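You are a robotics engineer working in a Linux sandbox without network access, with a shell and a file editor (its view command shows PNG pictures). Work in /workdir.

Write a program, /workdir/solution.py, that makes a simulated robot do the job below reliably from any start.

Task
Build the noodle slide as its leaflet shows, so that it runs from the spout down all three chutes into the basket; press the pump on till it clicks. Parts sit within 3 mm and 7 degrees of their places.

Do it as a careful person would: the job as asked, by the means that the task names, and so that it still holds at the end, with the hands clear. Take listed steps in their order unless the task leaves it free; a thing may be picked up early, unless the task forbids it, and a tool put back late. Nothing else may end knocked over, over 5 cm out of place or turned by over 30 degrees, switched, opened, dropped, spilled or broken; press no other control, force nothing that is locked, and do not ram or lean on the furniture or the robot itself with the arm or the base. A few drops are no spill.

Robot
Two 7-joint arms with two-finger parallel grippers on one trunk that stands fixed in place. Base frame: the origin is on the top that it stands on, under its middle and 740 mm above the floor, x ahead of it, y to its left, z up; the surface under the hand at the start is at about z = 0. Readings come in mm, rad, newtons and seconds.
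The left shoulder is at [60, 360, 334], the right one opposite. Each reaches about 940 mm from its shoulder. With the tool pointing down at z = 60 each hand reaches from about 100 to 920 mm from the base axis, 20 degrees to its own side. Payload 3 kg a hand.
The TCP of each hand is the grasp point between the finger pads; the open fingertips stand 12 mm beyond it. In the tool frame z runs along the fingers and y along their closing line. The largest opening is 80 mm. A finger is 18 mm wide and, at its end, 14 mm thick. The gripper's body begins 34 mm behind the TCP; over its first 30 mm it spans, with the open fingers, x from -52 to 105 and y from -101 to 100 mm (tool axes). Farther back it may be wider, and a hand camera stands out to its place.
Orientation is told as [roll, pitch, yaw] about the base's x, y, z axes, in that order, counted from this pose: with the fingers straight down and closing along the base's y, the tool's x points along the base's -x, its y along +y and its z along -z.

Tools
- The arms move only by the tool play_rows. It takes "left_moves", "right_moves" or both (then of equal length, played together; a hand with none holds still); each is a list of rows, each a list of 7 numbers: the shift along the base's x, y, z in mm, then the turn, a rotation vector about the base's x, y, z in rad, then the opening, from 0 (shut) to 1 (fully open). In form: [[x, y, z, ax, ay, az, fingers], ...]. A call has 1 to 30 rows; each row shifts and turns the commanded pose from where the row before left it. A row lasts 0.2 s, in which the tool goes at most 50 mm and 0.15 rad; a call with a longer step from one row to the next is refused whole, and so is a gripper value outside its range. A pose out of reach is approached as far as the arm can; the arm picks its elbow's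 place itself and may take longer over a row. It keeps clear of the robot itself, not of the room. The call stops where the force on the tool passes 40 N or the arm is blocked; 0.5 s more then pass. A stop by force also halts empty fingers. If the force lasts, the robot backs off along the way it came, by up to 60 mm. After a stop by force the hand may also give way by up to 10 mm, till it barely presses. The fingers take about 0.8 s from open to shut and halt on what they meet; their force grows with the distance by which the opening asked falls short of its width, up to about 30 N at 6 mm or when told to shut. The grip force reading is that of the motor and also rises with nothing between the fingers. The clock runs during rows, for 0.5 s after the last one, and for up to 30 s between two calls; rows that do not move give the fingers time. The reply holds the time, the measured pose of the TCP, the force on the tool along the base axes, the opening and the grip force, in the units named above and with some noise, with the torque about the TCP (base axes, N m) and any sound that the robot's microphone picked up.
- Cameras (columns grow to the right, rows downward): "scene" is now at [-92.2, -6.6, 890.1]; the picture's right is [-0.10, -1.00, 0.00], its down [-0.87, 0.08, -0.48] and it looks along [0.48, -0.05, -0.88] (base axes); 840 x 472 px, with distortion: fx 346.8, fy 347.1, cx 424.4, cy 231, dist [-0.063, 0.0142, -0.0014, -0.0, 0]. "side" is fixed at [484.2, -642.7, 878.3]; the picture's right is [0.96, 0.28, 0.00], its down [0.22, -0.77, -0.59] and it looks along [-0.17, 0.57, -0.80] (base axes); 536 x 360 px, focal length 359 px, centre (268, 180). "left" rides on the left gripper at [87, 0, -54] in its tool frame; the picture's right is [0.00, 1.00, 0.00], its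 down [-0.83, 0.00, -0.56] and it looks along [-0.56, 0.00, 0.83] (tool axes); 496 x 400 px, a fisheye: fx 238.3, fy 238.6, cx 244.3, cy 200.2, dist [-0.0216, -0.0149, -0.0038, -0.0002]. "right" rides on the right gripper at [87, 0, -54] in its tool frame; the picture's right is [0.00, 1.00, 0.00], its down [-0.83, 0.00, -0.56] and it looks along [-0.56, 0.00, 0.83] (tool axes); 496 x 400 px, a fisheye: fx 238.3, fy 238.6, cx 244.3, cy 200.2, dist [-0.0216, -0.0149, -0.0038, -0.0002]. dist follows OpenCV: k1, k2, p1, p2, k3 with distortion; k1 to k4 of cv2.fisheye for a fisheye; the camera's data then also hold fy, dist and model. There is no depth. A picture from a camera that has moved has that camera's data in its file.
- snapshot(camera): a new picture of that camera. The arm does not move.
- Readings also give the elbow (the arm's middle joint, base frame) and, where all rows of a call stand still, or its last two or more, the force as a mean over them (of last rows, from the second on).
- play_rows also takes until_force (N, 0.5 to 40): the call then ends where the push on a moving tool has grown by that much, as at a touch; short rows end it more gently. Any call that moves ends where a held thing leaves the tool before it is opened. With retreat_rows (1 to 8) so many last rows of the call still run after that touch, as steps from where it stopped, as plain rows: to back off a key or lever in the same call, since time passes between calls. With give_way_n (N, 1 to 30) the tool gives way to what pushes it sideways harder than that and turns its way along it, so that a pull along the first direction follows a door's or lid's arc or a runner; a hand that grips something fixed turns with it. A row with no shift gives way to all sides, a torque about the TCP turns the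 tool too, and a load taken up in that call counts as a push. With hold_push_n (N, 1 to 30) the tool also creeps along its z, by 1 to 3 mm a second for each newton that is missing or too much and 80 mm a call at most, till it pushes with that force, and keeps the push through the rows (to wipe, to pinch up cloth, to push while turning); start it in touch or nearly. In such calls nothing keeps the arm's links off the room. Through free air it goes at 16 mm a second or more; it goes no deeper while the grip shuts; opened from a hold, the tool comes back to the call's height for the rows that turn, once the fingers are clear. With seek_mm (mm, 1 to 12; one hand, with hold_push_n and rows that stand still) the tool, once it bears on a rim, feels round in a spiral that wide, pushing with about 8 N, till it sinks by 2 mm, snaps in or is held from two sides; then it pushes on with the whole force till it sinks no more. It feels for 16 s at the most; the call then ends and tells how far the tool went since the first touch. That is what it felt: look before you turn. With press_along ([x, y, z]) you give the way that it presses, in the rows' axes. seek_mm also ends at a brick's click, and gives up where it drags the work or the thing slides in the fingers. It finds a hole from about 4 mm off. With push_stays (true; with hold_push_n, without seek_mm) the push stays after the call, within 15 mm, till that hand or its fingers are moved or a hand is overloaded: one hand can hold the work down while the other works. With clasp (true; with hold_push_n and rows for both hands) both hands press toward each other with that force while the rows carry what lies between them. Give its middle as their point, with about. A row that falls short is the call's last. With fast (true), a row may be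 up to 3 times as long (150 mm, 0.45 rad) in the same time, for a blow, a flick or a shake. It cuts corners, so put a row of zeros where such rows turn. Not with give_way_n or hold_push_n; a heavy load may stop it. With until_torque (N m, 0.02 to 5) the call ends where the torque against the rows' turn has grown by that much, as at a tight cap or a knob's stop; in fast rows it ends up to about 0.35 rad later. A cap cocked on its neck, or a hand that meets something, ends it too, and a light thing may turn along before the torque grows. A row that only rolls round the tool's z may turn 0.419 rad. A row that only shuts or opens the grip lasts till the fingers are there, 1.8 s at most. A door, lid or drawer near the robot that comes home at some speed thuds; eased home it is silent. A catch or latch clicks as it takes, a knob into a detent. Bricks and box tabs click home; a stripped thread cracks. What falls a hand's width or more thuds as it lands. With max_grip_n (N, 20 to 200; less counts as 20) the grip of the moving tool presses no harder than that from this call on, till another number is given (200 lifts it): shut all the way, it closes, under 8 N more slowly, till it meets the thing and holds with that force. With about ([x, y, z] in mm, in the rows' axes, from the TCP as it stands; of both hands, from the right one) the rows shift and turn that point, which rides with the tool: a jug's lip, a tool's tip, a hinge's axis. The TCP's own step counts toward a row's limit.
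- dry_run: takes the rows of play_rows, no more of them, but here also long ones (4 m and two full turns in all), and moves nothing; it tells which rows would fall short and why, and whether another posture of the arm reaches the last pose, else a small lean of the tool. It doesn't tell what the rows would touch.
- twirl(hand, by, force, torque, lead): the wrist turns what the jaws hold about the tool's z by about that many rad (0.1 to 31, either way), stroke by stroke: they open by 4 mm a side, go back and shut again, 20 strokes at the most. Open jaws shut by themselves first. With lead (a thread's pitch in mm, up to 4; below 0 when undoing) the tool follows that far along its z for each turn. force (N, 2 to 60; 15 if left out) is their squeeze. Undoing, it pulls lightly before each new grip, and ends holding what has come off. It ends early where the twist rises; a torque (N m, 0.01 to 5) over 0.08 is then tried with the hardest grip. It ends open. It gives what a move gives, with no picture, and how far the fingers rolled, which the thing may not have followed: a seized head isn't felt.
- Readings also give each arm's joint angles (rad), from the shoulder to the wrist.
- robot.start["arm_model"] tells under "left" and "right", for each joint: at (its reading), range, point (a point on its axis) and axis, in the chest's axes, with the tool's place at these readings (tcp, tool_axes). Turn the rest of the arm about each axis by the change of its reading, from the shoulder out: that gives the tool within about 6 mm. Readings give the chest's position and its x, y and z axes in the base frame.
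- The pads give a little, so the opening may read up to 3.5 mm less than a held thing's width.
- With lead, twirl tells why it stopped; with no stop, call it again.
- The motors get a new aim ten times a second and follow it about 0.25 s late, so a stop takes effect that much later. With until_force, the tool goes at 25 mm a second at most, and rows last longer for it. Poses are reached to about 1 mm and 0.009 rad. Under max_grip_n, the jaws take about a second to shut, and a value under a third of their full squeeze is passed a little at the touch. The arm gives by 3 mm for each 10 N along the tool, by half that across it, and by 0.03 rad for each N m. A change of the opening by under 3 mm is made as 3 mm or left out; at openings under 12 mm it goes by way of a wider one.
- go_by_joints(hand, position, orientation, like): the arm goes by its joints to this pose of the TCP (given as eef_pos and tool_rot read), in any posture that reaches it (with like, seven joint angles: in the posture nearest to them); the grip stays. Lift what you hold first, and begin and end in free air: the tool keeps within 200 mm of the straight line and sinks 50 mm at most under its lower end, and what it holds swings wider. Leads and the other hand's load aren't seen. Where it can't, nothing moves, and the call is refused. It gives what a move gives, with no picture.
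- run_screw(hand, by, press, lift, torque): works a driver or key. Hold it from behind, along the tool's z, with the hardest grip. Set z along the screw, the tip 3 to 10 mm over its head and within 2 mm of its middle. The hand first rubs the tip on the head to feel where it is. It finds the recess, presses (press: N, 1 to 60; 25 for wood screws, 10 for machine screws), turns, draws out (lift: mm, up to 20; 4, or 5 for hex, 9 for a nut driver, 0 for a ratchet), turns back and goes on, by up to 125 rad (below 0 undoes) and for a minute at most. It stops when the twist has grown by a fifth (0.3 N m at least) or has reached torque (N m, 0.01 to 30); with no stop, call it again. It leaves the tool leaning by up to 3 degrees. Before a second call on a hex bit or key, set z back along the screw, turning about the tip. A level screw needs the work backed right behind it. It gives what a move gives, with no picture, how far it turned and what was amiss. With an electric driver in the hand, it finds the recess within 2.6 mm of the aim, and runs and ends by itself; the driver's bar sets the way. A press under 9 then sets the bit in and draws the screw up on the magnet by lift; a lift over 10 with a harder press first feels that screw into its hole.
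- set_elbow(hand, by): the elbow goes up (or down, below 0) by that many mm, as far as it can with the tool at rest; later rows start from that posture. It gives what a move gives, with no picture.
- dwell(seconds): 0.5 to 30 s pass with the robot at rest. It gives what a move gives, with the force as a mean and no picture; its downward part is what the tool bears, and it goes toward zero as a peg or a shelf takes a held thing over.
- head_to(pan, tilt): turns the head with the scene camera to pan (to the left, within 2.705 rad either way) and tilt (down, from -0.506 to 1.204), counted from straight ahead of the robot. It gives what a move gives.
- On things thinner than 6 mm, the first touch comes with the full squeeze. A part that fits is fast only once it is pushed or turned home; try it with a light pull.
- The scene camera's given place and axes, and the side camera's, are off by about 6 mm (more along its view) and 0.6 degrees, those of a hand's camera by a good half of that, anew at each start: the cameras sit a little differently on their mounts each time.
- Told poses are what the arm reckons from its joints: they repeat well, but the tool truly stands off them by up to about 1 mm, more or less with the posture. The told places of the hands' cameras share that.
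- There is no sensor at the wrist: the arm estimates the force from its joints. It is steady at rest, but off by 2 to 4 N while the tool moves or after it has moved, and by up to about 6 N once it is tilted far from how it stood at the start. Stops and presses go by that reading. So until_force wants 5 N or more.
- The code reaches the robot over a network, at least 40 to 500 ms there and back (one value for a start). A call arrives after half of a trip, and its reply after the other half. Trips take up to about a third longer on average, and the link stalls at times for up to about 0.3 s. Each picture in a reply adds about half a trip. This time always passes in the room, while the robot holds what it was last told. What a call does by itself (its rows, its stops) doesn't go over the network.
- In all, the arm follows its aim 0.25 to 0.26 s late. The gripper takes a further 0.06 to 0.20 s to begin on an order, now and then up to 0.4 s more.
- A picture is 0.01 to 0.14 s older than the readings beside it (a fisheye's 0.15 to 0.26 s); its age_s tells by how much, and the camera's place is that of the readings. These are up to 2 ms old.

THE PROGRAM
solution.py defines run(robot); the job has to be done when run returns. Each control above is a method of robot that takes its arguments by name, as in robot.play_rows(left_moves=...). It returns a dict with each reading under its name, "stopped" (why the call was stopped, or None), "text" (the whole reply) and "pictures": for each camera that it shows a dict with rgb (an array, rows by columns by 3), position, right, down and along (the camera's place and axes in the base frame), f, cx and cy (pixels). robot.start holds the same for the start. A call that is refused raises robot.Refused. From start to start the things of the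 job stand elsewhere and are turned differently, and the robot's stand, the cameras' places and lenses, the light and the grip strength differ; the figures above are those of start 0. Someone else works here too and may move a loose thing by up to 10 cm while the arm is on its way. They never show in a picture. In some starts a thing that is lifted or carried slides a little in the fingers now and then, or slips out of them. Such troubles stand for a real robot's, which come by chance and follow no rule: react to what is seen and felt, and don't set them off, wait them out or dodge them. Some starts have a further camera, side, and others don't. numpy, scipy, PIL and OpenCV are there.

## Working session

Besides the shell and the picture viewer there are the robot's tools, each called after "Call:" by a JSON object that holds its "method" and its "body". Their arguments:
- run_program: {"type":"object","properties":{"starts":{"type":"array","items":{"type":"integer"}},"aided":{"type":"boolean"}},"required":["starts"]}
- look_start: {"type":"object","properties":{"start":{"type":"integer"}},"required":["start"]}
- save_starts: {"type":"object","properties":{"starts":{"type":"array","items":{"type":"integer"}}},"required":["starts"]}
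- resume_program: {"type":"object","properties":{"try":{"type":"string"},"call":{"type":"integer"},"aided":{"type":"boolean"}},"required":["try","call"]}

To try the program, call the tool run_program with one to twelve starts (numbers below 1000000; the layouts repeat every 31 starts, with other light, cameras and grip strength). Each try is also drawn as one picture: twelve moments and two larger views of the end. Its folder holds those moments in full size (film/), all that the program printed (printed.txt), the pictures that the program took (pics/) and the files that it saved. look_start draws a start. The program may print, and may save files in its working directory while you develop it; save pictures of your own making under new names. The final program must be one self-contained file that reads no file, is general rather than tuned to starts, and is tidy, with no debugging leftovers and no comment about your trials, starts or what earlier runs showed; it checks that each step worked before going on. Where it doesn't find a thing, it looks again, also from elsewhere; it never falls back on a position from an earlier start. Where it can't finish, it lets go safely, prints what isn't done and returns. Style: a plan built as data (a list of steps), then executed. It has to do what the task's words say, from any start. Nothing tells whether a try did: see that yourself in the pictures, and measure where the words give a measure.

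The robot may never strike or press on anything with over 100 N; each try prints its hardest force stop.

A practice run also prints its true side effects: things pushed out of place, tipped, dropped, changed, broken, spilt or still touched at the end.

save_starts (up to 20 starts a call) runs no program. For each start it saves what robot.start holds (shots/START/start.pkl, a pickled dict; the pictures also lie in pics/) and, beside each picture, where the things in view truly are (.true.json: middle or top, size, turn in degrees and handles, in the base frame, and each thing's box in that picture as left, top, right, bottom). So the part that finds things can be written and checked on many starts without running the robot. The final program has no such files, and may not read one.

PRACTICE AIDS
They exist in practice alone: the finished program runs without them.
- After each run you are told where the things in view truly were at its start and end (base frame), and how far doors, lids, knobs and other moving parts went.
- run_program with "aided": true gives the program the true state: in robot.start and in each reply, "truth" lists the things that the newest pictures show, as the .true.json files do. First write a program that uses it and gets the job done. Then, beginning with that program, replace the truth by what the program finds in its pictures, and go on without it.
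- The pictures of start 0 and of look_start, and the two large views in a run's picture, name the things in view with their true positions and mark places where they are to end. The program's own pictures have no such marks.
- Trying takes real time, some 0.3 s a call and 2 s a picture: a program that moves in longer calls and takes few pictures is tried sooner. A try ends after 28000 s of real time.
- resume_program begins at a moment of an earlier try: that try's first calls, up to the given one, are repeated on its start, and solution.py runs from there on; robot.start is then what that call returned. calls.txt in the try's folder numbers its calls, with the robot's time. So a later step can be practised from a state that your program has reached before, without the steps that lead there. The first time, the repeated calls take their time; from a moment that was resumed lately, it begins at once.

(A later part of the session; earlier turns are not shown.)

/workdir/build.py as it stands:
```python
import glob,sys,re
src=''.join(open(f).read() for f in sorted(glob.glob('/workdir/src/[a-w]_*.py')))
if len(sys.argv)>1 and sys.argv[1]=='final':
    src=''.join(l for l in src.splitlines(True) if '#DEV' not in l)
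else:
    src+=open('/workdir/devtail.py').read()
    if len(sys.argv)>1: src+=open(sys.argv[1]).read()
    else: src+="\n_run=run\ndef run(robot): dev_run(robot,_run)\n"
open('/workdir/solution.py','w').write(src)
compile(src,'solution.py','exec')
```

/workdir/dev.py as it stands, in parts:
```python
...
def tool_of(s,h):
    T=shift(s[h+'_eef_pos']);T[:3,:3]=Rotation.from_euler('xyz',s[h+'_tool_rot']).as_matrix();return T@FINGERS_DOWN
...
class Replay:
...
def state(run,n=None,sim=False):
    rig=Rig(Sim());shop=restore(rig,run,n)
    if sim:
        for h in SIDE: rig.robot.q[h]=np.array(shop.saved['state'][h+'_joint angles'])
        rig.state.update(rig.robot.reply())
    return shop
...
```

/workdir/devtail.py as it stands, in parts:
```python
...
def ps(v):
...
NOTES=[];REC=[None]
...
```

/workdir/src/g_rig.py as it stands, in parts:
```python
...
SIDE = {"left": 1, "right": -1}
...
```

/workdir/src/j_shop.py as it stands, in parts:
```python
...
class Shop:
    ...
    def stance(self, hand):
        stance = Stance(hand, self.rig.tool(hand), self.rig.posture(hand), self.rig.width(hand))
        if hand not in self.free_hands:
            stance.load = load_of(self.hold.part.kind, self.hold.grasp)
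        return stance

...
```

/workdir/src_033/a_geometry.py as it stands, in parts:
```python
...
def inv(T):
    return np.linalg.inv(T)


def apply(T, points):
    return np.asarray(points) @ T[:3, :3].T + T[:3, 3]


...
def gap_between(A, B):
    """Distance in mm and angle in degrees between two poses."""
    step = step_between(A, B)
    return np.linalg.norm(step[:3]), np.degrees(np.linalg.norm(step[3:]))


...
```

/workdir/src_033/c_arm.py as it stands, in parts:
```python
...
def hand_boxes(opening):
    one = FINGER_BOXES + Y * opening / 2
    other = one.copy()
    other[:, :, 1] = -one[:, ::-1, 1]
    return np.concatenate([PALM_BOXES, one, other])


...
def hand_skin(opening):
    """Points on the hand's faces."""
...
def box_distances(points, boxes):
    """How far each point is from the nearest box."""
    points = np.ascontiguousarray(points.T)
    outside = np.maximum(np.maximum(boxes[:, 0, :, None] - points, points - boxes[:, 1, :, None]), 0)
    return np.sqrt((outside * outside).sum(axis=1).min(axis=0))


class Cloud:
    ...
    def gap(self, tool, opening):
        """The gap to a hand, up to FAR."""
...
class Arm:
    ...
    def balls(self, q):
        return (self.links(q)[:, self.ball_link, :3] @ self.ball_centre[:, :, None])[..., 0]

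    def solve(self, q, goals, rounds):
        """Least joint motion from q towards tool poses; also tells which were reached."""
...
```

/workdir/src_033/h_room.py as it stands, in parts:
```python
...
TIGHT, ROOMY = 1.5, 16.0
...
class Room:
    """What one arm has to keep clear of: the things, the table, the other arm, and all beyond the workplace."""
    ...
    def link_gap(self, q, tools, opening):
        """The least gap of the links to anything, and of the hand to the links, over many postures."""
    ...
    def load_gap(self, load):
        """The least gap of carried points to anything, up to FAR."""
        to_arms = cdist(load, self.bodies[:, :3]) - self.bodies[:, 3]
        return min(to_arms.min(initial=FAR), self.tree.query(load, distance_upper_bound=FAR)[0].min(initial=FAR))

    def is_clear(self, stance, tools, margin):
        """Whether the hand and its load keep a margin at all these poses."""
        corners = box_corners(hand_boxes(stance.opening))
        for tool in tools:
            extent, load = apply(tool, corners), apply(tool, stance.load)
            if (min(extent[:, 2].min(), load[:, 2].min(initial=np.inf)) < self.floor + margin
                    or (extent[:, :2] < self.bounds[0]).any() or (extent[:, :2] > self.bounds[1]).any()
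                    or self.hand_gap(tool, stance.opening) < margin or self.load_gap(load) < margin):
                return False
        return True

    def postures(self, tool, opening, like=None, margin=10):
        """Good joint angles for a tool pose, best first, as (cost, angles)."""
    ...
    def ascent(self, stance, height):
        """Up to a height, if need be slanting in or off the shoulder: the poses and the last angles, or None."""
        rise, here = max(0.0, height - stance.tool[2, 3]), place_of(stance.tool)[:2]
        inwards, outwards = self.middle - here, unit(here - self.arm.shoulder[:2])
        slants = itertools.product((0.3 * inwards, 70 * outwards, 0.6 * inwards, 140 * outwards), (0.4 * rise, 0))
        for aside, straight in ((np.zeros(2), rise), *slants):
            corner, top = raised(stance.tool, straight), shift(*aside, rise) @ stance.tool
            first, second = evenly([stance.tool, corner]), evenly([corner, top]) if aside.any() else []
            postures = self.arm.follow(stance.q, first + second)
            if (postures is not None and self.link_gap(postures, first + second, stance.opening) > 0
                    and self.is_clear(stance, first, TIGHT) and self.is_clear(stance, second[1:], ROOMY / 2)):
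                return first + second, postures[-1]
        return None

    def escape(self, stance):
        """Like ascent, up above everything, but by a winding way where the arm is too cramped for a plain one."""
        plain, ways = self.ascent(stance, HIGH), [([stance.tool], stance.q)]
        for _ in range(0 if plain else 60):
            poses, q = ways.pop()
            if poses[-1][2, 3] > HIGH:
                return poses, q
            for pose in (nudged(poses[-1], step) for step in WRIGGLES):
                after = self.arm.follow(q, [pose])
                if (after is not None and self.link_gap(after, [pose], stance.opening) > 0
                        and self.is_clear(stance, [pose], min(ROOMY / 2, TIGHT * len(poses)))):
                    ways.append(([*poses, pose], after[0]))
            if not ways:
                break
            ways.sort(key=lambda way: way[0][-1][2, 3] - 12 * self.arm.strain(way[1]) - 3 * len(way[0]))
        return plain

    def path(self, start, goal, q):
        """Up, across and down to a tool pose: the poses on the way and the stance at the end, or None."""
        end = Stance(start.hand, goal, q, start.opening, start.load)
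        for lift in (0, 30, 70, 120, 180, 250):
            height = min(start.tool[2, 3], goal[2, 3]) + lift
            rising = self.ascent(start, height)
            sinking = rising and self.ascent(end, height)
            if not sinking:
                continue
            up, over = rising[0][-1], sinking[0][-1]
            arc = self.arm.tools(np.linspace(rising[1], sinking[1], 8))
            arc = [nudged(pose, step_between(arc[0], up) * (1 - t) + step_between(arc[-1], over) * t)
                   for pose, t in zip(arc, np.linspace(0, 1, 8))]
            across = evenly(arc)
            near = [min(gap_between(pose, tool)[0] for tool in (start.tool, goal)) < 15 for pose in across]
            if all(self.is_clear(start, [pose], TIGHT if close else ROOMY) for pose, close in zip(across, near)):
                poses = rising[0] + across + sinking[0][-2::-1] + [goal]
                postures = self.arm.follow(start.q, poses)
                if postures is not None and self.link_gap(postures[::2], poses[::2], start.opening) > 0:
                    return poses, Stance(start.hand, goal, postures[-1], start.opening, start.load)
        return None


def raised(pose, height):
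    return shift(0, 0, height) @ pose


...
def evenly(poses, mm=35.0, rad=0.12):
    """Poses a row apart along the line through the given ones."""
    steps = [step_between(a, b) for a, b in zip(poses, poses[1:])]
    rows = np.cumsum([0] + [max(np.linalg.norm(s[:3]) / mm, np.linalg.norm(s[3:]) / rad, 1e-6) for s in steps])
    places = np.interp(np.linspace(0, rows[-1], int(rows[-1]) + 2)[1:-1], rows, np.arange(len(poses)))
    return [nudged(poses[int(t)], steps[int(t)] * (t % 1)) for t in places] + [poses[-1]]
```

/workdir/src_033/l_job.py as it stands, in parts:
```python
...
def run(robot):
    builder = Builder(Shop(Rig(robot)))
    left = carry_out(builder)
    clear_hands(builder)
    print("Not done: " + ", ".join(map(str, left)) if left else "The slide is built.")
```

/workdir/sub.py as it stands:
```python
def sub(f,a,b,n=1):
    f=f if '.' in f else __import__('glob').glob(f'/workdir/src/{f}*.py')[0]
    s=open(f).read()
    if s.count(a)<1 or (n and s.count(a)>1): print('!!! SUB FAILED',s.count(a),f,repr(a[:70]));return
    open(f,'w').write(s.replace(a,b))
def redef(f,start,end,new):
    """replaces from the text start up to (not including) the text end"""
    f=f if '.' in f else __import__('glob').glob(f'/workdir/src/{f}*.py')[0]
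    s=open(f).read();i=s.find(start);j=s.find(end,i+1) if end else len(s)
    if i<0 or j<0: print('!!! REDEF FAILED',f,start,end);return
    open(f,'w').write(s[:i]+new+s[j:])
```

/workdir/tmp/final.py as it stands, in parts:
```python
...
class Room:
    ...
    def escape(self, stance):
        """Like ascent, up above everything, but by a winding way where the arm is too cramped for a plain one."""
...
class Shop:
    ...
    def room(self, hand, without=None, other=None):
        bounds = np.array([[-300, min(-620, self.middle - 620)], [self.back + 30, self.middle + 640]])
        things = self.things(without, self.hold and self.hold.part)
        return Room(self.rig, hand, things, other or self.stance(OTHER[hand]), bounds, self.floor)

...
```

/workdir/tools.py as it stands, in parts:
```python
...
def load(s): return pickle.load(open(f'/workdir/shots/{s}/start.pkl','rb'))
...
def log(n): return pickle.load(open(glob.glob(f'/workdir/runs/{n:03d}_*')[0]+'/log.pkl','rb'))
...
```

Call:
{"method": "run_program", "body": {"starts": [215,216,217,218,219,220,221,222]}}

```text
start 215: the program ran to its end; ended at 937 s after 387 calls; force stops 1, the hardest at 40 N; side effects: none; picture: runs/037_start215/film.png
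truly, at the start (base frame, mm): noodle slide basin middle [375.0, 86.0, 25.0], turned -92.0 degrees; bamboo joint middle [221.0, -290.0, 36.0], turned 169.0 degrees; bamboo chute middle [217.0, 514.0, 25.0], turned 51.0 degrees; bamboo joint middle [314.0, -326.0, 36.0], turned 68.0 degrees; bamboo joint middle [481.0, -217.0, 36.0], turned -104.0 degrees; bamboo chute middle [326.0, 397.0, 32.0], turned -89.0 degrees; bamboo joint middle [438.0, -127.0, 36.0], turned 164.0 degrees; bamboo joint middle [348.0, -159.0, 36.0], turned -86.0 degrees; bamboo joint middle [245.0, -210.0, 36.0], turned -14.0 degrees; bamboo chute middle [461.0, 370.0, 32.0], turned -93.0 degrees; noodle basket middle [189.0, -134.0, 33.0], turned -75.0 degrees; spring onion dish middle [352.0, -235.0, 25.0], turned 100.0 degrees; riser pipe middle [463.0, -301.0, 85.0], turned -85.0 degrees; water spout middle [379.0, 352.0, 26.0], turned -77.0 degrees; water pump middle [427.0, -240.0, 28.0], turned 146.0 degrees; noodle slide leaflet middle [642.0, 33.0, 133.0], turned -86.0 degrees
truly, at the end (base frame, mm): noodle slide basin middle [375.0, 86.0, 25.0], turned -92.0 degrees; bamboo joint middle [444.0, 81.0, 106.0], turned 178.0 degrees; bamboo chute middle [445.0, 82.0, 186.0], turned -92.0 degrees; bamboo joint middle [445.0, 81.0, 148.0], turned 178.0 degrees; bamboo joint middle [389.0, -5.0, 106.0], turned -1.0 degrees; bamboo chute middle [390.0, -5.0, 144.0], turned 179.0 degrees; bamboo joint middle [304.0, 51.0, 64.0], turned 178.0 degrees; bamboo joint middle [389.0, -5.0, 64.0], turned -90.0 degrees; bamboo joint middle [445.0, 81.0, 64.0], turned -2.0 degrees; bamboo chute middle [304.0, 50.0, 102.0], turned 87.0 degrees; noodle basket middle [315.0, 164.0, 29.0],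 turned -16.0 degrees; spring onion dish middle [384.0, 115.0, 53.0], turned 180.0 degrees; riser pipe middle [448.0, 192.0, 158.0], turned -95.0 degrees; water spout middle [447.0, 174.0, 239.0], turned -94.0 degrees; water pump middle [448.0, 192.0, 66.0], turned -93.0 degrees
fit pump (black post): the pump is not where it was
The slide is built.
calls 387 pics 90 cpu 121 clock [936.5]

start 216: the program ran to its end; ended at 899 s after 420 calls; force stops 0; side effects: none; picture: runs/037_start216/film.png
truly, at the start (base frame, mm): noodle slide basin middle [374.0, -28.0, 25.0], turned -90.0 degrees; bamboo joint middle [270.0, -427.0, 36.0], turned 166.0 degrees; bamboo chute middle [190.0, 157.0, 32.0], turned -177.0 degrees; bamboo joint middle [208.0, -159.0, 15.0], turned 175.0 degrees; bamboo joint middle [199.0, -392.0, 36.0], turned -127.0 degrees; bamboo chute middle [359.0, 256.0, 32.0], turned -90.0 degrees; bamboo joint middle [206.0, -450.0, 36.0], turned 160.0 degrees; bamboo joint middle [369.0, -262.0, 36.0], turned 63.0 degrees; bamboo joint middle [220.0, -322.0, 36.0], turned -60.0 degrees; bamboo chute middle [435.0, 268.0, 32.0], turned -87.0 degrees; noodle basket middle [444.0, -257.0, 33.0], turned -93.0 degrees; spring onion dish middle [522.0, -380.0, 17.0], turned 3.0 degrees; riser pipe middle [445.0, -427.0, 85.0], turned -93.0 degrees; water spout middle [430.0, 425.0, 26.0], turned 2.0 degrees; water pump middle [376.0, -402.0, 28.0], turned 154.0 degrees; noodle slide leaflet middle [641.0, 54.0, 133.0], turned -82.0 degrees
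truly, at the end (base frame, mm): noodle slide basin middle [374.0, -28.0, 25.0], turned -90.0 degrees; bamboo joint middle [444.0, -31.0, 64.0], turned -90.0 degrees; bamboo chute middle [304.0, -66.0, 102.0], turned 90.0 degrees; bamboo joint middle [445.0, -31.0, 148.0], turned -90.0 degrees; bamboo joint middle [391.0, -118.0, 106.0], turned -180.0 degrees; bamboo chute middle [392.0, -117.0, 144.0], turned -179.0 degrees; bamboo joint middle [444.0, -31.0, 106.0], turned -91.0 degrees; bamboo joint middle [304.0, -65.0, 64.0], turned 90.0 degrees; bamboo joint middle [391.0, -118.0, 64.0], turned -90.0 degrees; bamboo chute middle [445.0, -30.0, 186.0], turned -90.0 degrees; noodle basket middle [314.0, 48.0, 29.0], turned -91.0 degrees; spring onion dish middle [382.0, 2.0, 53.0], turned 90.0 degrees; riser pipe middle [445.0, 80.0, 158.0], turned -90.0 degrees; water spout middle [445.0, 62.0, 239.0], turned -90.0 degrees; water pump middle [445.0, 80.0, 66.0], turned 1.0 degrees
fit pump (black post): the pump is not where it was
The slide is built.
calls 420 pics 98 cpu 144 clock [898.6]

start 217: the program ran to its end; ended at 1098 s after 502 calls; force stops 1, the hardest at 53 N; side effects: none; picture: runs/037_start217/film.png
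truly, at the start (base frame, mm): noodle slide basin middle [367.0, -2.0, 25.0], turned -85.0 degrees; bamboo joint middle [414.0, -419.0, 36.0], turned -106.0 degrees; bamboo chute middle [559.0, 322.0, 17.0], turned 73.0 degrees; bamboo joint middle [274.0, -307.0, 36.0], turned 21.0 degrees; bamboo joint middle [183.0, -354.0, 28.0], turned 161.0 degrees; bamboo chute middle [364.0, 299.0, 32.0], turned -85.0 degrees; bamboo joint middle [464.0, -335.0, 36.0], turned -18.0 degrees; bamboo joint middle [163.0, -421.0, 15.0], turned 101.0 degrees; bamboo joint middle [356.0, -342.0, 36.0], turned -159.0 degrees; bamboo chute middle [445.0, 293.0, 32.0], turned -83.0 degrees; noodle basket middle [477.0, -216.0, 33.0], turned -14.0 degrees; spring onion dish middle [368.0, -280.0, 25.0], turned 90.0 degrees; riser pipe middle [465.0, -405.0, 85.0], turned -90.0 degrees; water spout middle [384.0, 432.0, 27.0], turned 4.0 degrees; water pump middle [328.0, -416.0, 28.0], turned 172.0 degrees; noodle slide leaflet middle [656.0, -16.0, 133.0], turned -93.0 degrees
truly, at the end (base frame, mm): noodle slide basin middle [367.0, -2.0, 25.0], turned -85.0 degrees; bamboo joint middle [437.0, 1.0, 64.0], turned -85.0 degrees; bamboo chute middle [438.0, 2.0, 186.0], turned -85.0 degrees; bamboo joint middle [301.0, -46.0, 64.0], turned 95.0 degrees; bamboo joint middle [437.0, 2.0, 106.0], turned 95.0 degrees; bamboo chute middle [301.0, -47.0, 102.0], turned 95.0 degrees; bamboo joint middle [393.0, -91.0, 106.0], turned 95.0 degrees; bamboo joint middle [438.0, 1.0, 148.0], turned 95.0 degrees; bamboo joint middle [393.0, -90.0, 64.0], turned -175.0 degrees; bamboo chute middle [393.0, -91.0, 144.0], turned -175.0 degrees; noodle basket middle [300.0, 68.0, 29.0],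 turned 76.0 degrees; spring onion dish middle [372.0, 28.0, 53.0], turned 95.0 degrees; riser pipe middle [427.0, 112.0, 158.0], turned 7.0 degrees; water spout middle [429.0, 93.0, 239.0], turned -83.0 degrees; water pump middle [427.0, 112.0, 66.0], turned 5.0 degrees
fit pump (black post): the pump is not where it was
fit pump (black post): the left hand finds no clear way to the right one
fit joint (third green post): the right hand was stopped in row 13 (right hand): the held thing left the tool; the commanded pose is now the measured one
The slide is built.
calls 502 pics 116 cpu 182 clock [1098.4]

start 218: the program ran to its end; ended at 987 s after 436 calls; force stops 0; side effects: none; picture: runs/037_start218/film.png
truly, at the start (base frame, mm): noodle slide basin middle [388.0, 103.0, 25.0], turned -91.0 degrees; bamboo joint middle [264.0, -99.0, 36.0], turned -99.0 degrees; bamboo chute middle [219.0, 359.0, 32.0], turned 57.0 degrees; bamboo joint middle [240.0, -195.0, 36.0], turned -90.0 degrees; bamboo joint middle [171.0, -51.0, 15.0], turned 47.0 degrees; bamboo chute middle [375.0, 358.0, 32.0], turned -69.0 degrees; bamboo joint middle [442.0, -57.0, 27.0], turned 176.0 degrees; bamboo joint middle [393.0, -156.0, 36.0], turned 131.0 degrees; bamboo joint middle [214.0, -346.0, 36.0], turned -168.0 degrees; bamboo chute middle [455.0, 366.0, 32.0], turned -90.0 degrees; noodle basket middle [523.0, -188.0, 31.0], turned -61.0 degrees; spring onion dish middle [304.0, -308.0, 25.0], turned 109.0 degrees; riser pipe middle [465.0, -305.0, 85.0], turned -90.0 degrees; water spout middle [297.0, 507.0, 26.0], turned -166.0 degrees; water pump middle [382.0, -263.0, 28.0], turned -155.0 degrees; noodle slide leaflet middle [644.0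, 122.0, 133.0], turned -86.0 degrees
truly, at the end (base frame, mm): noodle slide basin middle [389.0, 103.0, 25.0], turned -91.0 degrees; bamboo joint middle [318.0, 66.0, 64.0], turned -91.0 degrees; bamboo chute middle [459.0, 100.0, 186.0], turned -91.0 degrees; bamboo joint middle [405.0, 13.0, 106.0], turned -91.0 degrees; bamboo joint middle [459.0, 100.0, 148.0], turned -91.0 degrees; bamboo chute middle [319.0, 66.0, 102.0], turned 88.0 degrees; bamboo joint middle [459.0, 100.0, 106.0], turned -90.0 degrees; bamboo joint middle [405.0, 13.0, 64.0], turned 179.0 degrees; bamboo joint middle [459.0, 100.0, 64.0], turned 0.0 degrees; bamboo chute middle [405.0, 13.0, 144.0], turned 180.0 degrees; noodle basket middle [327.0, 179.0, 29.0], turned 27.0 degrees; spring onion dish middle [397.0, 133.0, 53.0], turned 178.0 degrees; riser pipe middle [460.0, 210.0, 158.0], turned 0.0 degrees; water spout middle [460.0, 192.0, 239.0], turned -90.0 degrees; water pump middle [461.0, 210.0, 66.0], turned 179.0 degrees
fit pump (black post): the pump is not where it was
fit riser (black post): the riser is not where it was
The slide is built.
calls 436 pics 101 cpu 155 clock [987.2]

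start 219: the program ran to its end; ended at 802 s after 378 calls; force stops 0; side effects: none; picture: runs/037_start219/film.png
truly, at the start (base frame, mm): noodle slide basin middle [357.0, 196.0, 25.0], turned -84.0 degrees; bamboo joint middle [202.0, 13.0, 36.0], turned -95.0 degrees; bamboo chute middle [194.0, 520.0, 32.0], turned 7.0 degrees; bamboo joint middle [358.0, -18.0, 36.0], turned -20.0 degrees; bamboo joint middle [385.0, -86.0, 36.0], turned -72.0 degrees; bamboo chute middle [344.0, 471.0, 32.0], turned -88.0 degrees; bamboo joint middle [210.0, -42.0, 36.0], turned -5.0 degrees; bamboo joint middle [317.0, -74.0, 36.0], turned -117.0 degrees; bamboo joint middle [301.0, -4.0, 36.0], turned -154.0 degrees; bamboo chute middle [466.0, 496.0, 32.0], turned -177.0 degrees; noodle basket middle [492.0, -91.0, 33.0], turned 169.0 degrees; spring onion dish middle [399.0, -183.0, 25.0], turned 14.0 degrees; riser pipe middle [465.0, -205.0, 85.0], turned -90.0 degrees; water spout middle [296.0, 622.0, 26.0], turned 114.0 degrees; water pump middle [299.0, -263.0, 25.0], turned -49.0 degrees; noodle slide leaflet middle [667.0, 265.0, 133.0], turned -90.0 degrees
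truly, at the end (base frame, mm): noodle slide basin middle [357.0, 196.0, 25.0], turned -84.0 degrees; bamboo joint middle [384.0, 108.0, 106.0], turned -83.0 degrees; bamboo chute middle [428.0, 202.0, 186.0], turned -83.0 degrees; bamboo joint middle [384.0, 108.0, 64.0], turned 7.0 degrees; bamboo joint middle [428.0, 201.0, 106.0], turned 6.0 degrees; bamboo chute middle [291.0, 150.0, 102.0], turned 95.0 degrees; bamboo joint middle [428.0, 200.0, 64.0], turned 6.0 degrees; bamboo joint middle [428.0, 201.0, 148.0], turned -83.0 degrees; bamboo joint middle [292.0, 151.0, 64.0], turned -174.0 degrees; bamboo chute middle [385.0, 108.0, 144.0], turned -172.0 degrees; noodle basket middle [288.0, 264.0, 29.0], turned -135.0 degrees; spring onion dish middle [362.0, 226.0, 53.0], turned 97.0 degrees; riser pipe middle [416.0, 310.0, 158.0], turned 6.0 degrees; water spout middle [418.0, 292.0, 239.0], turned -84.0 degrees; water pump middle [416.0, 310.0, 66.0], turned -84.0 degrees
fit joint (third green post): the joint is not where it was
The slide is built.
calls 378 pics 88 cpu 109 clock [802.2]

start 220: the program ran to its end; ended at 1007 s after 471 calls; force stops 0; side effects: none; picture: runs/037_start220/film.png
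truly, at the start (base frame, mm): noodle slide basin middle [355.0, -10.0, 25.0], turned -90.0 degrees; bamboo joint middle [242.0, -273.0, 36.0], turned -143.0 degrees; bamboo chute middle [213.0, 215.0, 32.0], turned 140.0 degrees; bamboo joint middle [322.0, -428.0, 36.0], turned 26.0 degrees; bamboo joint middle [316.0, -243.0, 36.0], turned 34.0 degrees; bamboo chute middle [355.0, 266.0, 32.0], turned -90.0 degrees; bamboo joint middle [553.0, -290.0, 15.0], turned -86.0 degrees; bamboo joint middle [402.0, -419.0, 36.0], turned -74.0 degrees; bamboo joint middle [551.0, -415.0, 15.0], turned 88.0 degrees; bamboo chute middle [502.0, 256.0, 32.0], turned 169.0 degrees; noodle basket middle [422.0, -208.0, 33.0], turned 102.0 degrees; spring onion dish middle [426.0, -311.0, 25.0], turned 115.0 degrees; riser pipe middle [465.0, -405.0, 85.0], turned -90.0 degrees; water spout middle [285.0, 466.0, 10.0], turned 30.0 degrees; water pump middle [256.0, -427.0, 28.0], turned -117.0 degrees; noodle slide leaflet middle [633.0, -24.0, 133.0], turned -92.0 degrees
truly, at the end (base frame, mm): noodle slide basin middle [355.0, -10.0, 25.0], turned -90.0 degrees; bamboo joint middle [373.0, -100.0, 64.0], turned -180.0 degrees; bamboo chute middle [285.0, -48.0, 102.0], turned 91.0 degrees; bamboo joint middle [425.0, -12.0, 64.0], turned 90.0 degrees; bamboo joint middle [285.0, -47.0, 64.0], turned 0.0 degrees; bamboo chute middle [374.0, -100.0, 144.0], turned -179.0 degrees; bamboo joint middle [425.0, -13.0, 106.0], turned -90.0 degrees; bamboo joint middle [373.0, -100.0, 106.0], turned 91.0 degrees; bamboo joint middle [425.0, -13.0, 148.0], turned -180.0 degrees; bamboo chute middle [425.0, -12.0, 186.0], turned -90.0 degrees; noodle basket middle [293.0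, 66.0, 29.0], turned 95.0 degrees; spring onion dish middle [363.0, 20.0, 53.0], turned -179.0 degrees; riser pipe middle [425.0, 98.0, 158.0], turned -1.0 degrees; water spout middle [425.0, 80.0, 239.0], turned -91.0 degrees; water pump middle [425.0, 98.0, 66.0], turned 90.0 degrees
fit pump (black post): the pump is not where it was
fit joint (first green post): the joint is not where it was
fit spout (black post): the spout does not go onto its peg
The slide is built.
calls 471 pics 106 cpu 134 clock [1007.1]

start 221: the program ran to its end; ended at 1111 s after 487 calls; force stops 0; side effects: none; picture: runs/037_start221/film.png
truly, at the start (base frame, mm): noodle slide basin middle [355.0, 190.0, 25.0], turned -90.0 degrees; bamboo joint middle [224.0, -67.0, 36.0], turned 94.0 degrees; bamboo chute middle [523.0, 559.0, 24.0], turned -90.0 degrees; bamboo joint middle [230.0, -141.0, 36.0], turned 93.0 degrees; bamboo joint middle [457.0, -148.0, 36.0], turned -101.0 degrees; bamboo chute middle [331.0, 594.0, 32.0], turned 99.0 degrees; bamboo joint middle [273.0, -218.0, 36.0], turned 94.0 degrees; bamboo joint middle [343.0, 36.0, 32.0], turned 69.0 degrees; bamboo joint middle [146.0, -208.0, 15.0], turned -89.0 degrees; bamboo chute middle [424.0, 569.0, 32.0], turned 101.0 degrees; noodle basket middle [455.0, -35.0, 33.0], turned -90.0 degrees; spring onion dish middle [395.0, -130.0, 25.0], turned -90.0 degrees; riser pipe middle [465.0, -205.0, 85.0], turned -90.0 degrees; water spout middle [166.0, 496.0, 16.0], turned -153.0 degrees; water pump middle [281.0, -92.0, 28.0], turned 158.0 degrees; noodle slide leaflet middle [645.0, 218.0, 133.0], turned -86.0 degrees
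truly, at the end (base frame, mm): noodle slide basin middle [355.0, 190.0, 25.0], turned -90.0 degrees; bamboo joint middle [285.0, 152.0, 64.0], turned 90.0 degrees; bamboo chute middle [425.0, 189.0, 186.0], turned -90.0 degrees; bamboo joint middle [373.0, 100.0, 106.0], turned 91.0 degrees; bamboo joint middle [373.0, 100.0, 64.0], turned -180.0 degrees; bamboo chute middle [374.0, 100.0, 144.0], turned -179.0 degrees; bamboo joint middle [425.0, 187.0, 64.0], turned 180.0 degrees; bamboo joint middle [425.0, 187.0, 148.0], turned 180.0 degrees; bamboo joint middle [425.0, 187.0, 106.0], turned -90.0 degrees; bamboo chute middle [285.0, 151.0, 102.0], turned 90.0 degrees; noodle basket middle [292.0, 266.0, 29.0], turned -65.0 degrees; spring onion dish middle [363.0, 220.0, 53.0], turned 0.0 degrees; riser pipe middle [425.0, 298.0, 158.0], turned 0.0 degrees; water spout middle [425.0, 280.0, 239.0], turned -90.0 degrees; water pump middle [425.0, 298.0, 66.0], turned 90.0 degrees
fit dish (red post): the fingers did not get hold of the dish
fit pump (black post): the pump is not where it was
fit joint (second green post): the joint has slipped out of the fingers
fit joint (third green post): the right hand finds no clear way to the left one
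The slide is built.
calls 487 pics 112 cpu 171 clock [1110.8]

start 222: the program ran to its end; ended at 947 s after 404 calls; force stops 0; side effects: none; picture: runs/037_start222/film.png
truly, at the start (base frame, mm): noodle slide basin middle [323.0, 93.0, 25.0], turned -85.0 degrees; bamboo joint middle [205.0, -315.0, 36.0], turned -16.0 degrees; bamboo chute middle [229.0, 399.0, 32.0], turned -110.0 degrees; bamboo joint middle [219.0, -218.0, 36.0], turned 19.0 degrees; bamboo joint middle [373.0, -130.0, 36.0], turned 88.0 degrees; bamboo chute middle [342.0, 378.0, 32.0], turned -83.0 degrees; bamboo joint middle [265.0, -338.0, 36.0], turned -68.0 degrees; bamboo joint middle [211.0, -104.0, 36.0], turned -70.0 degrees; bamboo joint middle [273.0, -272.0, 36.0], turned -15.0 degrees; bamboo chute middle [479.0, 401.0, 32.0], turned -90.0 degrees; noodle basket middle [481.0, -157.0, 33.0], turned 2.0 degrees; spring onion dish middle [461.0, -243.0, 25.0], turned -95.0 degrees; riser pipe middle [465.0, -305.0, 85.0], turned -90.0 degrees; water spout middle [315.0, 533.0, 26.0], turned 174.0 degrees; water pump middle [339.0, -342.0, 28.0], turned 30.0 degrees; noodle slide leaflet middle [650.0, 48.0, 133.0], turned -94.0 degrees
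truly, at the end (base frame, mm): noodle slide basin middle [323.0, 93.0, 25.0], turned -85.0 degrees; bamboo joint middle [393.0, 97.0, 106.0], turned 96.0 degrees; bamboo chute middle [393.0, 97.0, 186.0], turned -82.0 degrees; bamboo joint middle [348.0, 5.0, 106.0], turned 96.0 degrees; bamboo joint middle [348.0, 5.0, 64.0], turned 96.0 degrees; bamboo chute middle [257.0, 48.0, 102.0], turned 94.0 degrees; bamboo joint middle [393.0, 97.0, 148.0], turned 7.0 degrees; bamboo joint middle [256.0, 49.0, 64.0], turned -85.0 degrees; bamboo joint middle [393.0, 97.0, 64.0], turned 5.0 degrees; bamboo chute middle [349.0, 5.0, 144.0], turned -174.0 degrees; noodle basket middle [254.0, 163.0, 29.0], turned 64.0 degrees; spring onion dish middle [328.0, 123.0, 53.0], turned -85.0 degrees; riser pipe middle [383.0, 207.0, 158.0], turned 4.0 degrees; water spout middle [384.0, 189.0, 239.0], turned -86.0 degrees; water pump middle [383.0, 207.0, 66.0], turned 95.0 degrees
fit pump (black post): the pump is not where it was
fit joint (third green post): the joint is not in its place
The slide is built.
calls 404 pics 95 cpu 134 clock [947.0]
```

```bash
cd /workdir && for r in 037_start215 037_start217; do echo == $r; grep -v "basin seen" runs/$r/notes.txt | grep -B5 -A4 -E "stop:.*(40 N|passed|blocked|limit)" | grep -v "changed by as much" | cut -c1-170 | head -14; done; grep -h "stop:" runs/037_start21[57]/notes.txt | sed 's/^[0-9]* *//; s/row [0-9]*//' | sort | uniq -c
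```

```text
== 037_start215
139 STEP press pump (black post) 0
145    pressed 12 -17.16 []
146    pressed 18 -17.16 []
147    stop: stopped in row 8 (left hand): the force on the tool passed its limit at 40 N (the readings
147    sound: heard snap
147    pressed 25 -18.26 ['snap']
149 STEP fit joint (first green post) 0
149 pick right (438.2 -126.7 8.0 y-106.8 t0.0) (438.2 -126.7 43.5 y118.2 t0.0) 0.00
== 037_start217
417    gripped chute 24.50 25.60 <-0.2 0.2 0.2|-0.1 -0.1 -0.0> [-1.2 0.1 1.3] 
419    held seen <1.3 0.2 0.1|-0.3 -2.2 0.1> 0.47 1
419 hand over (400.0 166.8 230.0 y-115.1 t118.3) (354.1 173.3 261.2 y150.0 t26.1)
425    held seen <-2.0 -0.4 1.4|0.3 0.5 0.7> 0.44 24
428    gripped chute 38.40 40.00 <0.1 0.0 0.4|0.4 0.2 0.1> [0.1 -1.0 -0.1] 
431    stop: stopped in row 4 (left hand): the force on the tool passed its limit at 53 N (the readings
432 REFUSED go_by_joints it found no way there; nothing moved
434    held seen <1.2 -0.2 0.4|-2.6 -0.7 -0.0> 0.50 24
434 deliver right (433.1 41.4 208.3 y95.3 t5.1)
436    held seen <0.5 -0.0 -0.2|-2.3 0.3 0.0> 0.50 1
      9 stop: stopped in  (left hand): the force on the tool changed by as much as was asked; the 
      6 stop: stopped in  (left hand): the force on the tool changed by as much as was asked; the c
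      1 stop: stopped in  (left hand): the force on the tool passed its limit at 40 N (the readings
      1 stop: stopped in  (left hand): the force on the tool passed its limit at 53 N (the readings
      4 stop: stopped in  (right hand): the force on the tool changed by as much as was asked; the
      2 stop: stopped in  (right hand): the force on the tool changed by as much as was asked; the 
      1 stop: stopped in  (right hand): the held thing left the tool; the commanded pose is now th
```

```bash
cd /workdir && export OMP_NUM_THREADS=1 OPENBLAS_NUM_THREADS=1 && python - <<'E'
from dev import *
R=Replay('037_start217');prev=None
for i in range(427,434):
    n,k,r=R.log[i]
    if isinstance(r,str): print(i+1,n,r);continue
    if n=='snapshot': continue
    h=[a[:-6] for a in k if a.endswith('_moves')]
    print(i+1,n,h,[len(k[a+'_moves']) for a in h],*(ps(tool_of(r,a)) for a in SIDE),np.round(r['left_wrist_force']),np.round(r['right_wrist_force']),r['left_grip_width'],(r.get('stopped') or '')[:260])
    if i+1==431: print(np.round(k['left_moves'][:6],2));print(r['left_joint angles'],R.log[i-1][2]['left_joint angles'])
E
grep -E "^43[01] " runs/037_start217/calls.txt; ls runs/037_start217/film
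```

```text
428 play_rows ['right'] [2] (400.3 167.4 230.1 y-115.4 t118.3) (352.6 172.9 261.8 y149.0 t27.2) [-1.  2. -2.] [ 0. -1. -0.] 24.5 
429 play_rows ['left'] [2] (400.3 167.4 230.1 y-115.4 t118.3) (352.3 172.9 261.8 y149.0 t27.0) [-1.  2. -0.] [-0. -0. -1.] 39.6 
430 play_rows ['left'] [9] (431.2 220.0 262.9 y-115.4 t118.3) (352.3 173.0 261.9 y149.0 t27.0) [-1. -1. -1.] [ 0. -0. -1.] 39.6 
431 play_rows ['left'] [4] (429.7 218.5 373.2 y-114.2 t119.2) (355.4 177.8 291.9 y149.1 t33.2) [-1.  2. -2.] [-0. -1. -1.] 39.6 stopped in row 4 (left hand): the force on the tool passed its limit at 53 N (the readings are from after the stop) (hand on the other arm); the commanded pose is now the measured one
[[ 0.    0.   34.27  0.    0.    0.    0.5 ]
 [ 0.    0.   34.28  0.    0.    0.    0.5 ]
 [ 0.    0.   34.28  0.    0.    0.    0.5 ]
 [ 0.    0.   34.27  0.    0.    0.    0.5 ]]
[-0.424, -0.204, 0.347, 2.311, 0.871, 1.768, -2.471] [-0.438, -0.003, 0.405, 2.398, 0.841, 1.543, -2.618]
432 go_by_joints REFUSED it found no way there; nothing moved
433 play_rows ['left'] [24] (380.1 449.6 449.0 y0.4 t0.3) (354.6 178.0 290.9 y149.2 t33.0) [-0.  1. -0.] [ 1. -0. -1.] 39.6 
430 961.7 s play_rows
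431 963.3 s play_rows
00_0s.png
01_33s.png
02_64s.png
03_134s.png
04_198s.png
05_277s.png
06_342s.png
07_478s.png
08_659s.png
09_863s.png
10_958s.png
11_1098s.png
```

```bash
cd /workdir && export OMP_NUM_THREADS=1 OPENBLAS_NUM_THREADS=1 && sed -n 6,32p src/c_arm.py | cut -c1-150; grep -n "def hand_skin" -A10 src/c_arm.py; grep -n "class Cloud" -A18 src/c_arm.py; python - <<'E'
from dev import *
R=Replay('037_start217');r=R.log[429][2]
TL,TR=tool_of(r,'left'),tool_of(r,'right');qR=np.array(r['right_joint angles']);q=np.array(r['left_joint angles'])
skinR=apply(TR,hand_skin(38));A=ARMS['right'];ballsR=A.balls(qR)[0]
for dz in range(0,140,15):
    T=raised(TL,dz);q=ARMS['left'].solve(q,T,10)[0][0];B=hand_boxes(40)
    loc=apply(inv(T),skinR);d=box_distances(loc,B);k=np.argmin(d)
    db=box_distances(apply(inv(T),ballsR),B)-A.ball_radius;j=np.argmin(db)
    bl=ARMS['left'].balls(q)[0];dl=cKDTree(skinR).query(bl)[0]-ARMS['left'].ball_radius
    print(dz,'hand-hand %.1f'%d[k],'at L',loc[k].round(),'R',apply(inv(TR),skinR[k]).round(),'| hand-ball %.1f'%db[j],A.ball_link[j],'| ownball-hand %.1f'%dl.min())
E
```

```text
MAX_OPENING = 80.0
CAMERA_ON_TOOL = frame(Y, [-0.5623, 0.0, 0.8269], [86.6, 0.0, -53.4])

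# Boxes in the tool frame, as (lowest corner, highest corner).
PALM_BOXES = np.array([
    [[-20, -101, -60], [20, 101, -34]],
    [[-30, -102, -110], [30, 102, -52]],
    [[-52, -19, -83], [-28, 19, -44]],
    [[-46, -46, -250], [46, 46, -105]],
    [[-32, -92, -162], [32, 100, -105]],
    [[28, -7, -98], [84, 7, -66]],
    [[75, -15, -82], [112, 15, -46]],
], float)
CAMERA_BOXES = [5, 6]
FINGER_BOXES = np.array([
    [[-9, 0, -7], [9, 14.5, 12]],
    [[-10, 3, -17], [10, 21, -7]],
    [[-10.5, 4, -35], [10.5, 26.5, -17]],
], float)
HAND_EXTENT = np.array([[[-52, -102, -250], [112, 102, 12]]], float)
# Balls round an arm's foot and shoulder, however it is turned: (mm below the shoulder, radius).
TRUNK = (*((down, 85) for down in range(320, 190, -20)), (170, 78), (135, 72), (100, 72), (0, 125))
PAD_MIDDLE = 2.0
MOST_SWING = 2.0        # rad; beyond it the shoulder is wound up, and few ways lead on
FAR = 25.0              # gaps count up to here

47:def hand_skin(opening):
48-    """Points on the hand's faces."""
49-    points = []
50-    for low, high in hand_boxes(opening):
51-        grid = np.array(list(itertools.product(*(np.linspace(a, b, int((b - a) / 8) + 2) for a, b in zip(low, high)))))
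52-        points.append(grid[((grid == low) | (grid == high)).any(axis=1)])
53-    return np.concatenate(points)
54-
55-
56-def box_distances(points, boxes):
57-    """How far each point is from the nearest box."""
63:class Cloud:
64-    """Points, kept in small clusters so that those near a hand are quickly found."""
65-
66-    def __init__(self, points):
67-        self.tree = cKDTree(points)
68-        self.clusters = points[np.pad(self.tree.indices, (0, -len(points) % 24), "edge")].reshape(-1, 24, 3)
69-        self.centres = self.clusters.mean(axis=1)
70-        self.radii = np.linalg.norm(self.clusters - self.centres[:, None], axis=2).max(axis=1)
71-
72-    def gap(self, tool, opening):
73-        """The gap to a hand, up to FAR."""
74-        axes, place, boxes = tool[:3, :3], place_of(tool), hand_boxes(opening)
75-        near = box_distances((self.centres - place) @ axes, HAND_EXTENT) - self.radii < FAR
76-        distances, radii = box_distances((self.centres[near] - place) @ axes, boxes), self.radii[near]
77-        points = self.clusters[near][distances - radii < (distances + radii).min(initial=FAR)].reshape(-1, 3)
78-        return box_distances((points - place) @ axes, boxes).min(initial=FAR)
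79-
80-
81-class Arm:
0 hand-hand 23.5 at L [-71. -18. -30.] R [  20. -101.  -34.] | hand-ball 123.2 6 | ownball-hand 84.1
15 hand-hand 21.6 at L [-58. -19. -23.] R [  20. -101.  -34.] | hand-ball 118.6 6 | ownball-hand 83.8
30 hand-hand 27.8 at L [-51. -20. -16.] R [  20. -101.  -40.] | hand-ball 114.0 6 | ownball-hand 85.3
45 hand-hand 21.7 at L [-32. -21.  -9.] R [  20. -101.  -34.] | hand-ball 105.6 6 | ownball-hand 88.5
60 hand-hand 9.5 at L [-18. -23.  -2.] R [  20. -101.  -34.] | hand-ball 98.3 6 | ownball-hand 93.2
75 hand-hand 0.0 at L [ -6. -30.   5.] R [  13. -101.  -34.] | hand-ball 92.2 6 | ownball-hand 98.2
90 hand-hand 0.0 at L [ -6. -31.  12.] R [  13. -101.  -47.] | hand-ball 87.5 6 | ownball-hand 103.9
105 hand-hand 5.9 at L [ -5. -29.  18.] R [  15. -102.  -59.] | hand-ball 84.4 6 | ownball-hand 110.6
120 hand-hand 12.6 at L [ -6. -29.  25.] R [  15. -102.  -74.] | hand-ball 82.9 6 | ownball-hand 117.4
135 hand-hand 19.4 at L [ -7. -30.  31.] R [  15. -102.  -88.] | hand-ball 83.1 6 | ownball-hand 124.2
```

```bash
cd /workdir && export OMP_NUM_THREADS=1 OPENBLAS_NUM_THREADS=1 && tail -4 src/h_room.py; cat > z4.py <<'E'
from sub import *
sub('h_room','''    def is_clear(self, stance, tools, margin):''','''    def gap(self, stance, tool):
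        return min(self.hand_gap(tool, stance.opening), self.load_gap(apply(tool, stance.load)))

    def grazes(self, stance, tools):
        """Whether the hand or its load would meet something on the way from one clear pose to the next."""
        gaps = [self.gap(stance, tool) - TIGHT for tool in tools]
        close = [leg for leg, ends in zip(itertools.pairwise(tools), itertools.pairwise(gaps))
                 if min(ends) >= 0 and sum(ends) < gap_between(*leg)[0]]
        return any(self.gap(stance, pose) < TIGHT for leg in close for pose in evenly(leg, 6))

    def is_clear(self, stance, tools, margin):''')
sub('h_room','''                    or self.hand_gap(tool, stance.opening) < margin or self.load_gap(load) < margin):''','''                    or self.gap(stance, tool) < margin):''')
sub('h_room','''self.is_clear(stance, second[1:], ROOMY / 2)):''','''self.is_clear(stance, second[1:], ROOMY / 2)
                    and not self.grazes(stance, [stance.tool, *first, *second])):''')
sub('h_room','''min(ROOMY / 2, TIGHT * len(poses)))):''','''min(ROOMY / 2, TIGHT * len(poses)))
                        and not self.grazes(stance, [poses[-1], pose])):''')
sub('h_room','''                if postures is not None and self.link_gap(postures[::2], poses[::2], start.opening) > 0:
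''','''                if (postures is not None and self.link_gap(postures[::2], poses[::2], start.opening) > 0
                        and not self.grazes(start, [up, *across])):
''')
E
python z4.py; cat > z8.py <<'E'
from dev import *
G=Room.grazes;hits=[]
def g(self,stance,tools):
    r=G(self,stance,tools)
    if r: hits.append(REC[0].n)
    return r
Room.grazes=g
for r in sys.argv[1:]:
    R=Replay(r);t=time.time();hits.clear();log=R.log
    class Chk(Replay):
        def __init__(s): s.__dict__.update(R.__dict__);REC[0]=s
        def __getattr__(s,name):
            f=Replay.__getattr__(s,name)
            def call(**k):
                kk=s.log[min(s.n,len(s.log)-1)][1]
                for key in k:
                    if key.endswith('_moves') and (key not in kk or np.shape(k[key])!=np.shape(kk[key]) or np.abs(np.subtract(k[key],kk[key])).max()>.5): raise SystemExit(f'differs at {s.n+1}')
                return f(**k)
            return call
    C=Chk()
    import io,contextlib
    try:
        with contextlib.redirect_stdout(io.StringIO()): run(C)
    except SystemExit as e: print('EXIT',e,NOTES[-1][:80])
    print(r,C.n,len(log),round(time.time()-t),sorted(set(hits)),flush=True)
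E
timeout 575 python z8.py 037_start217 037_start219 037_start215 > tmp/z5a.txt 2>&1 & timeout 575 python z8.py 037_start221 037_start220 037_start222 > tmp/z5b.txt 2>&1; wait; cat tmp/z5a.txt tmp/z5b.txt | cut -c1-200
```

```text
    steps = [step_between(a, b) for a, b in zip(poses, poses[1:])]
    rows = np.cumsum([0] + [max(np.linalg.norm(s[:3]) / mm, np.linalg.norm(s[3:]) / rad, 1e-6) for s in steps])
    places = np.interp(np.linspace(0, rows[-1], int(rows[-1]) + 2)[1:-1], rows, np.arange(len(poses)))
    return [nudged(poses[int(t)], steps[int(t)] * (t % 1)) for t in places] + [poses[-1]]
EXIT differs at 431 428    gripped chute 38.40 40.00 <0.1 0.0 0.4|0.4 0.2 0.1> [0.1 -1.0 -0.1] 
037_start217 430 502 181 [430]
037_start219 378 378 104 []
037_start215 387 387 108 []
037_start221 487 487 187 [359, 370]
EXIT differs at 316 313    gripped joint 29.90 30.10 <-0.6 -0.4 -0.6|-0.1 0.1 -0.3> [-2.8 -2.0 1.9] 
037_start220 315 471 98 [315]
037_start222 404 404 120 []
```

```bash
cd /workdir && export OMP_NUM_THREADS=1 OPENBLAS_NUM_THREADS=1 && cat > z9.py <<'E'
from dev import *
for r,n in (('037_start217',430),('037_start220',315)):
    S=pickle.load(open(f'runs/{r}/states.pkl','rb'))[0];n0=max(k for k in S if k<n)
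    shop=state(r,n0,sim=True);log=Replay(r).log;REC[0]=None;rep=log[n-1][2];giver=[a[:-6] for a in log[n-1][1] if a.endswith('_moves')][0]
    for h in SIDE: shop.rig.robot.q[h]=np.array(rep[h+'_joint angles']);shop.rig.robot.w[h]=rep[h+'_grip_width']
    shop.rig.state.update(rep);room=shop.room(giver);st=shop.stance(giver);way=room.escape(st)
    print(r,giver,ps(st.tool),way and [ps(p) for p in way[0]],way and round(min(room.gap(st,p) for p in evenly([st.tool,*way[0]],3)),1))
E
python z9.py; python build.py; awk 'length>120' tmp/final.py | wc -l
```

```text
037_start217 left (431.2 220.0 262.9 y-115.4 t118.3) ['(431.2 220.0 290.3 y-115.4 t118.3)', '(431.2 220.0 317.7 y-115.4 t118.3)', '(447.6 213.8 338.3 y-115.4 t118.3)', '(463.9 207.6 358.9 y-115.4 t118.3)', '(480.3 201.5 379.4 y-115.4 t118.3)', '(496.7 195.3 400.0 y-115.4 t118.3)'] 3.5
037_start220 right (360.4 -214.6 230.3 y150.0 t90.3) ['(360.4 -214.6 230.3 y150.0 t90.3)', '(360.4 -214.6 255.3 y145.2 t87.5)', '(360.4 -239.6 280.3 y145.2 t87.5)', '(385.4 -239.6 288.3 y145.2 t87.5)', '(410.4 -239.6 296.3 y145.2 t87.5)', '(410.4 -239.6 321.3 y142.3 t92.5)', '(410.4 -239.6 346.3 y139.2 t97.4)', '(410.4 -239.6 371.3 y135.8 t102.4)', '(410.4 -239.6 396.3 y142.1 t105.3)', '(410.4 -239.6 421.3 y148.9 t108.0)'] 4.4
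0
```

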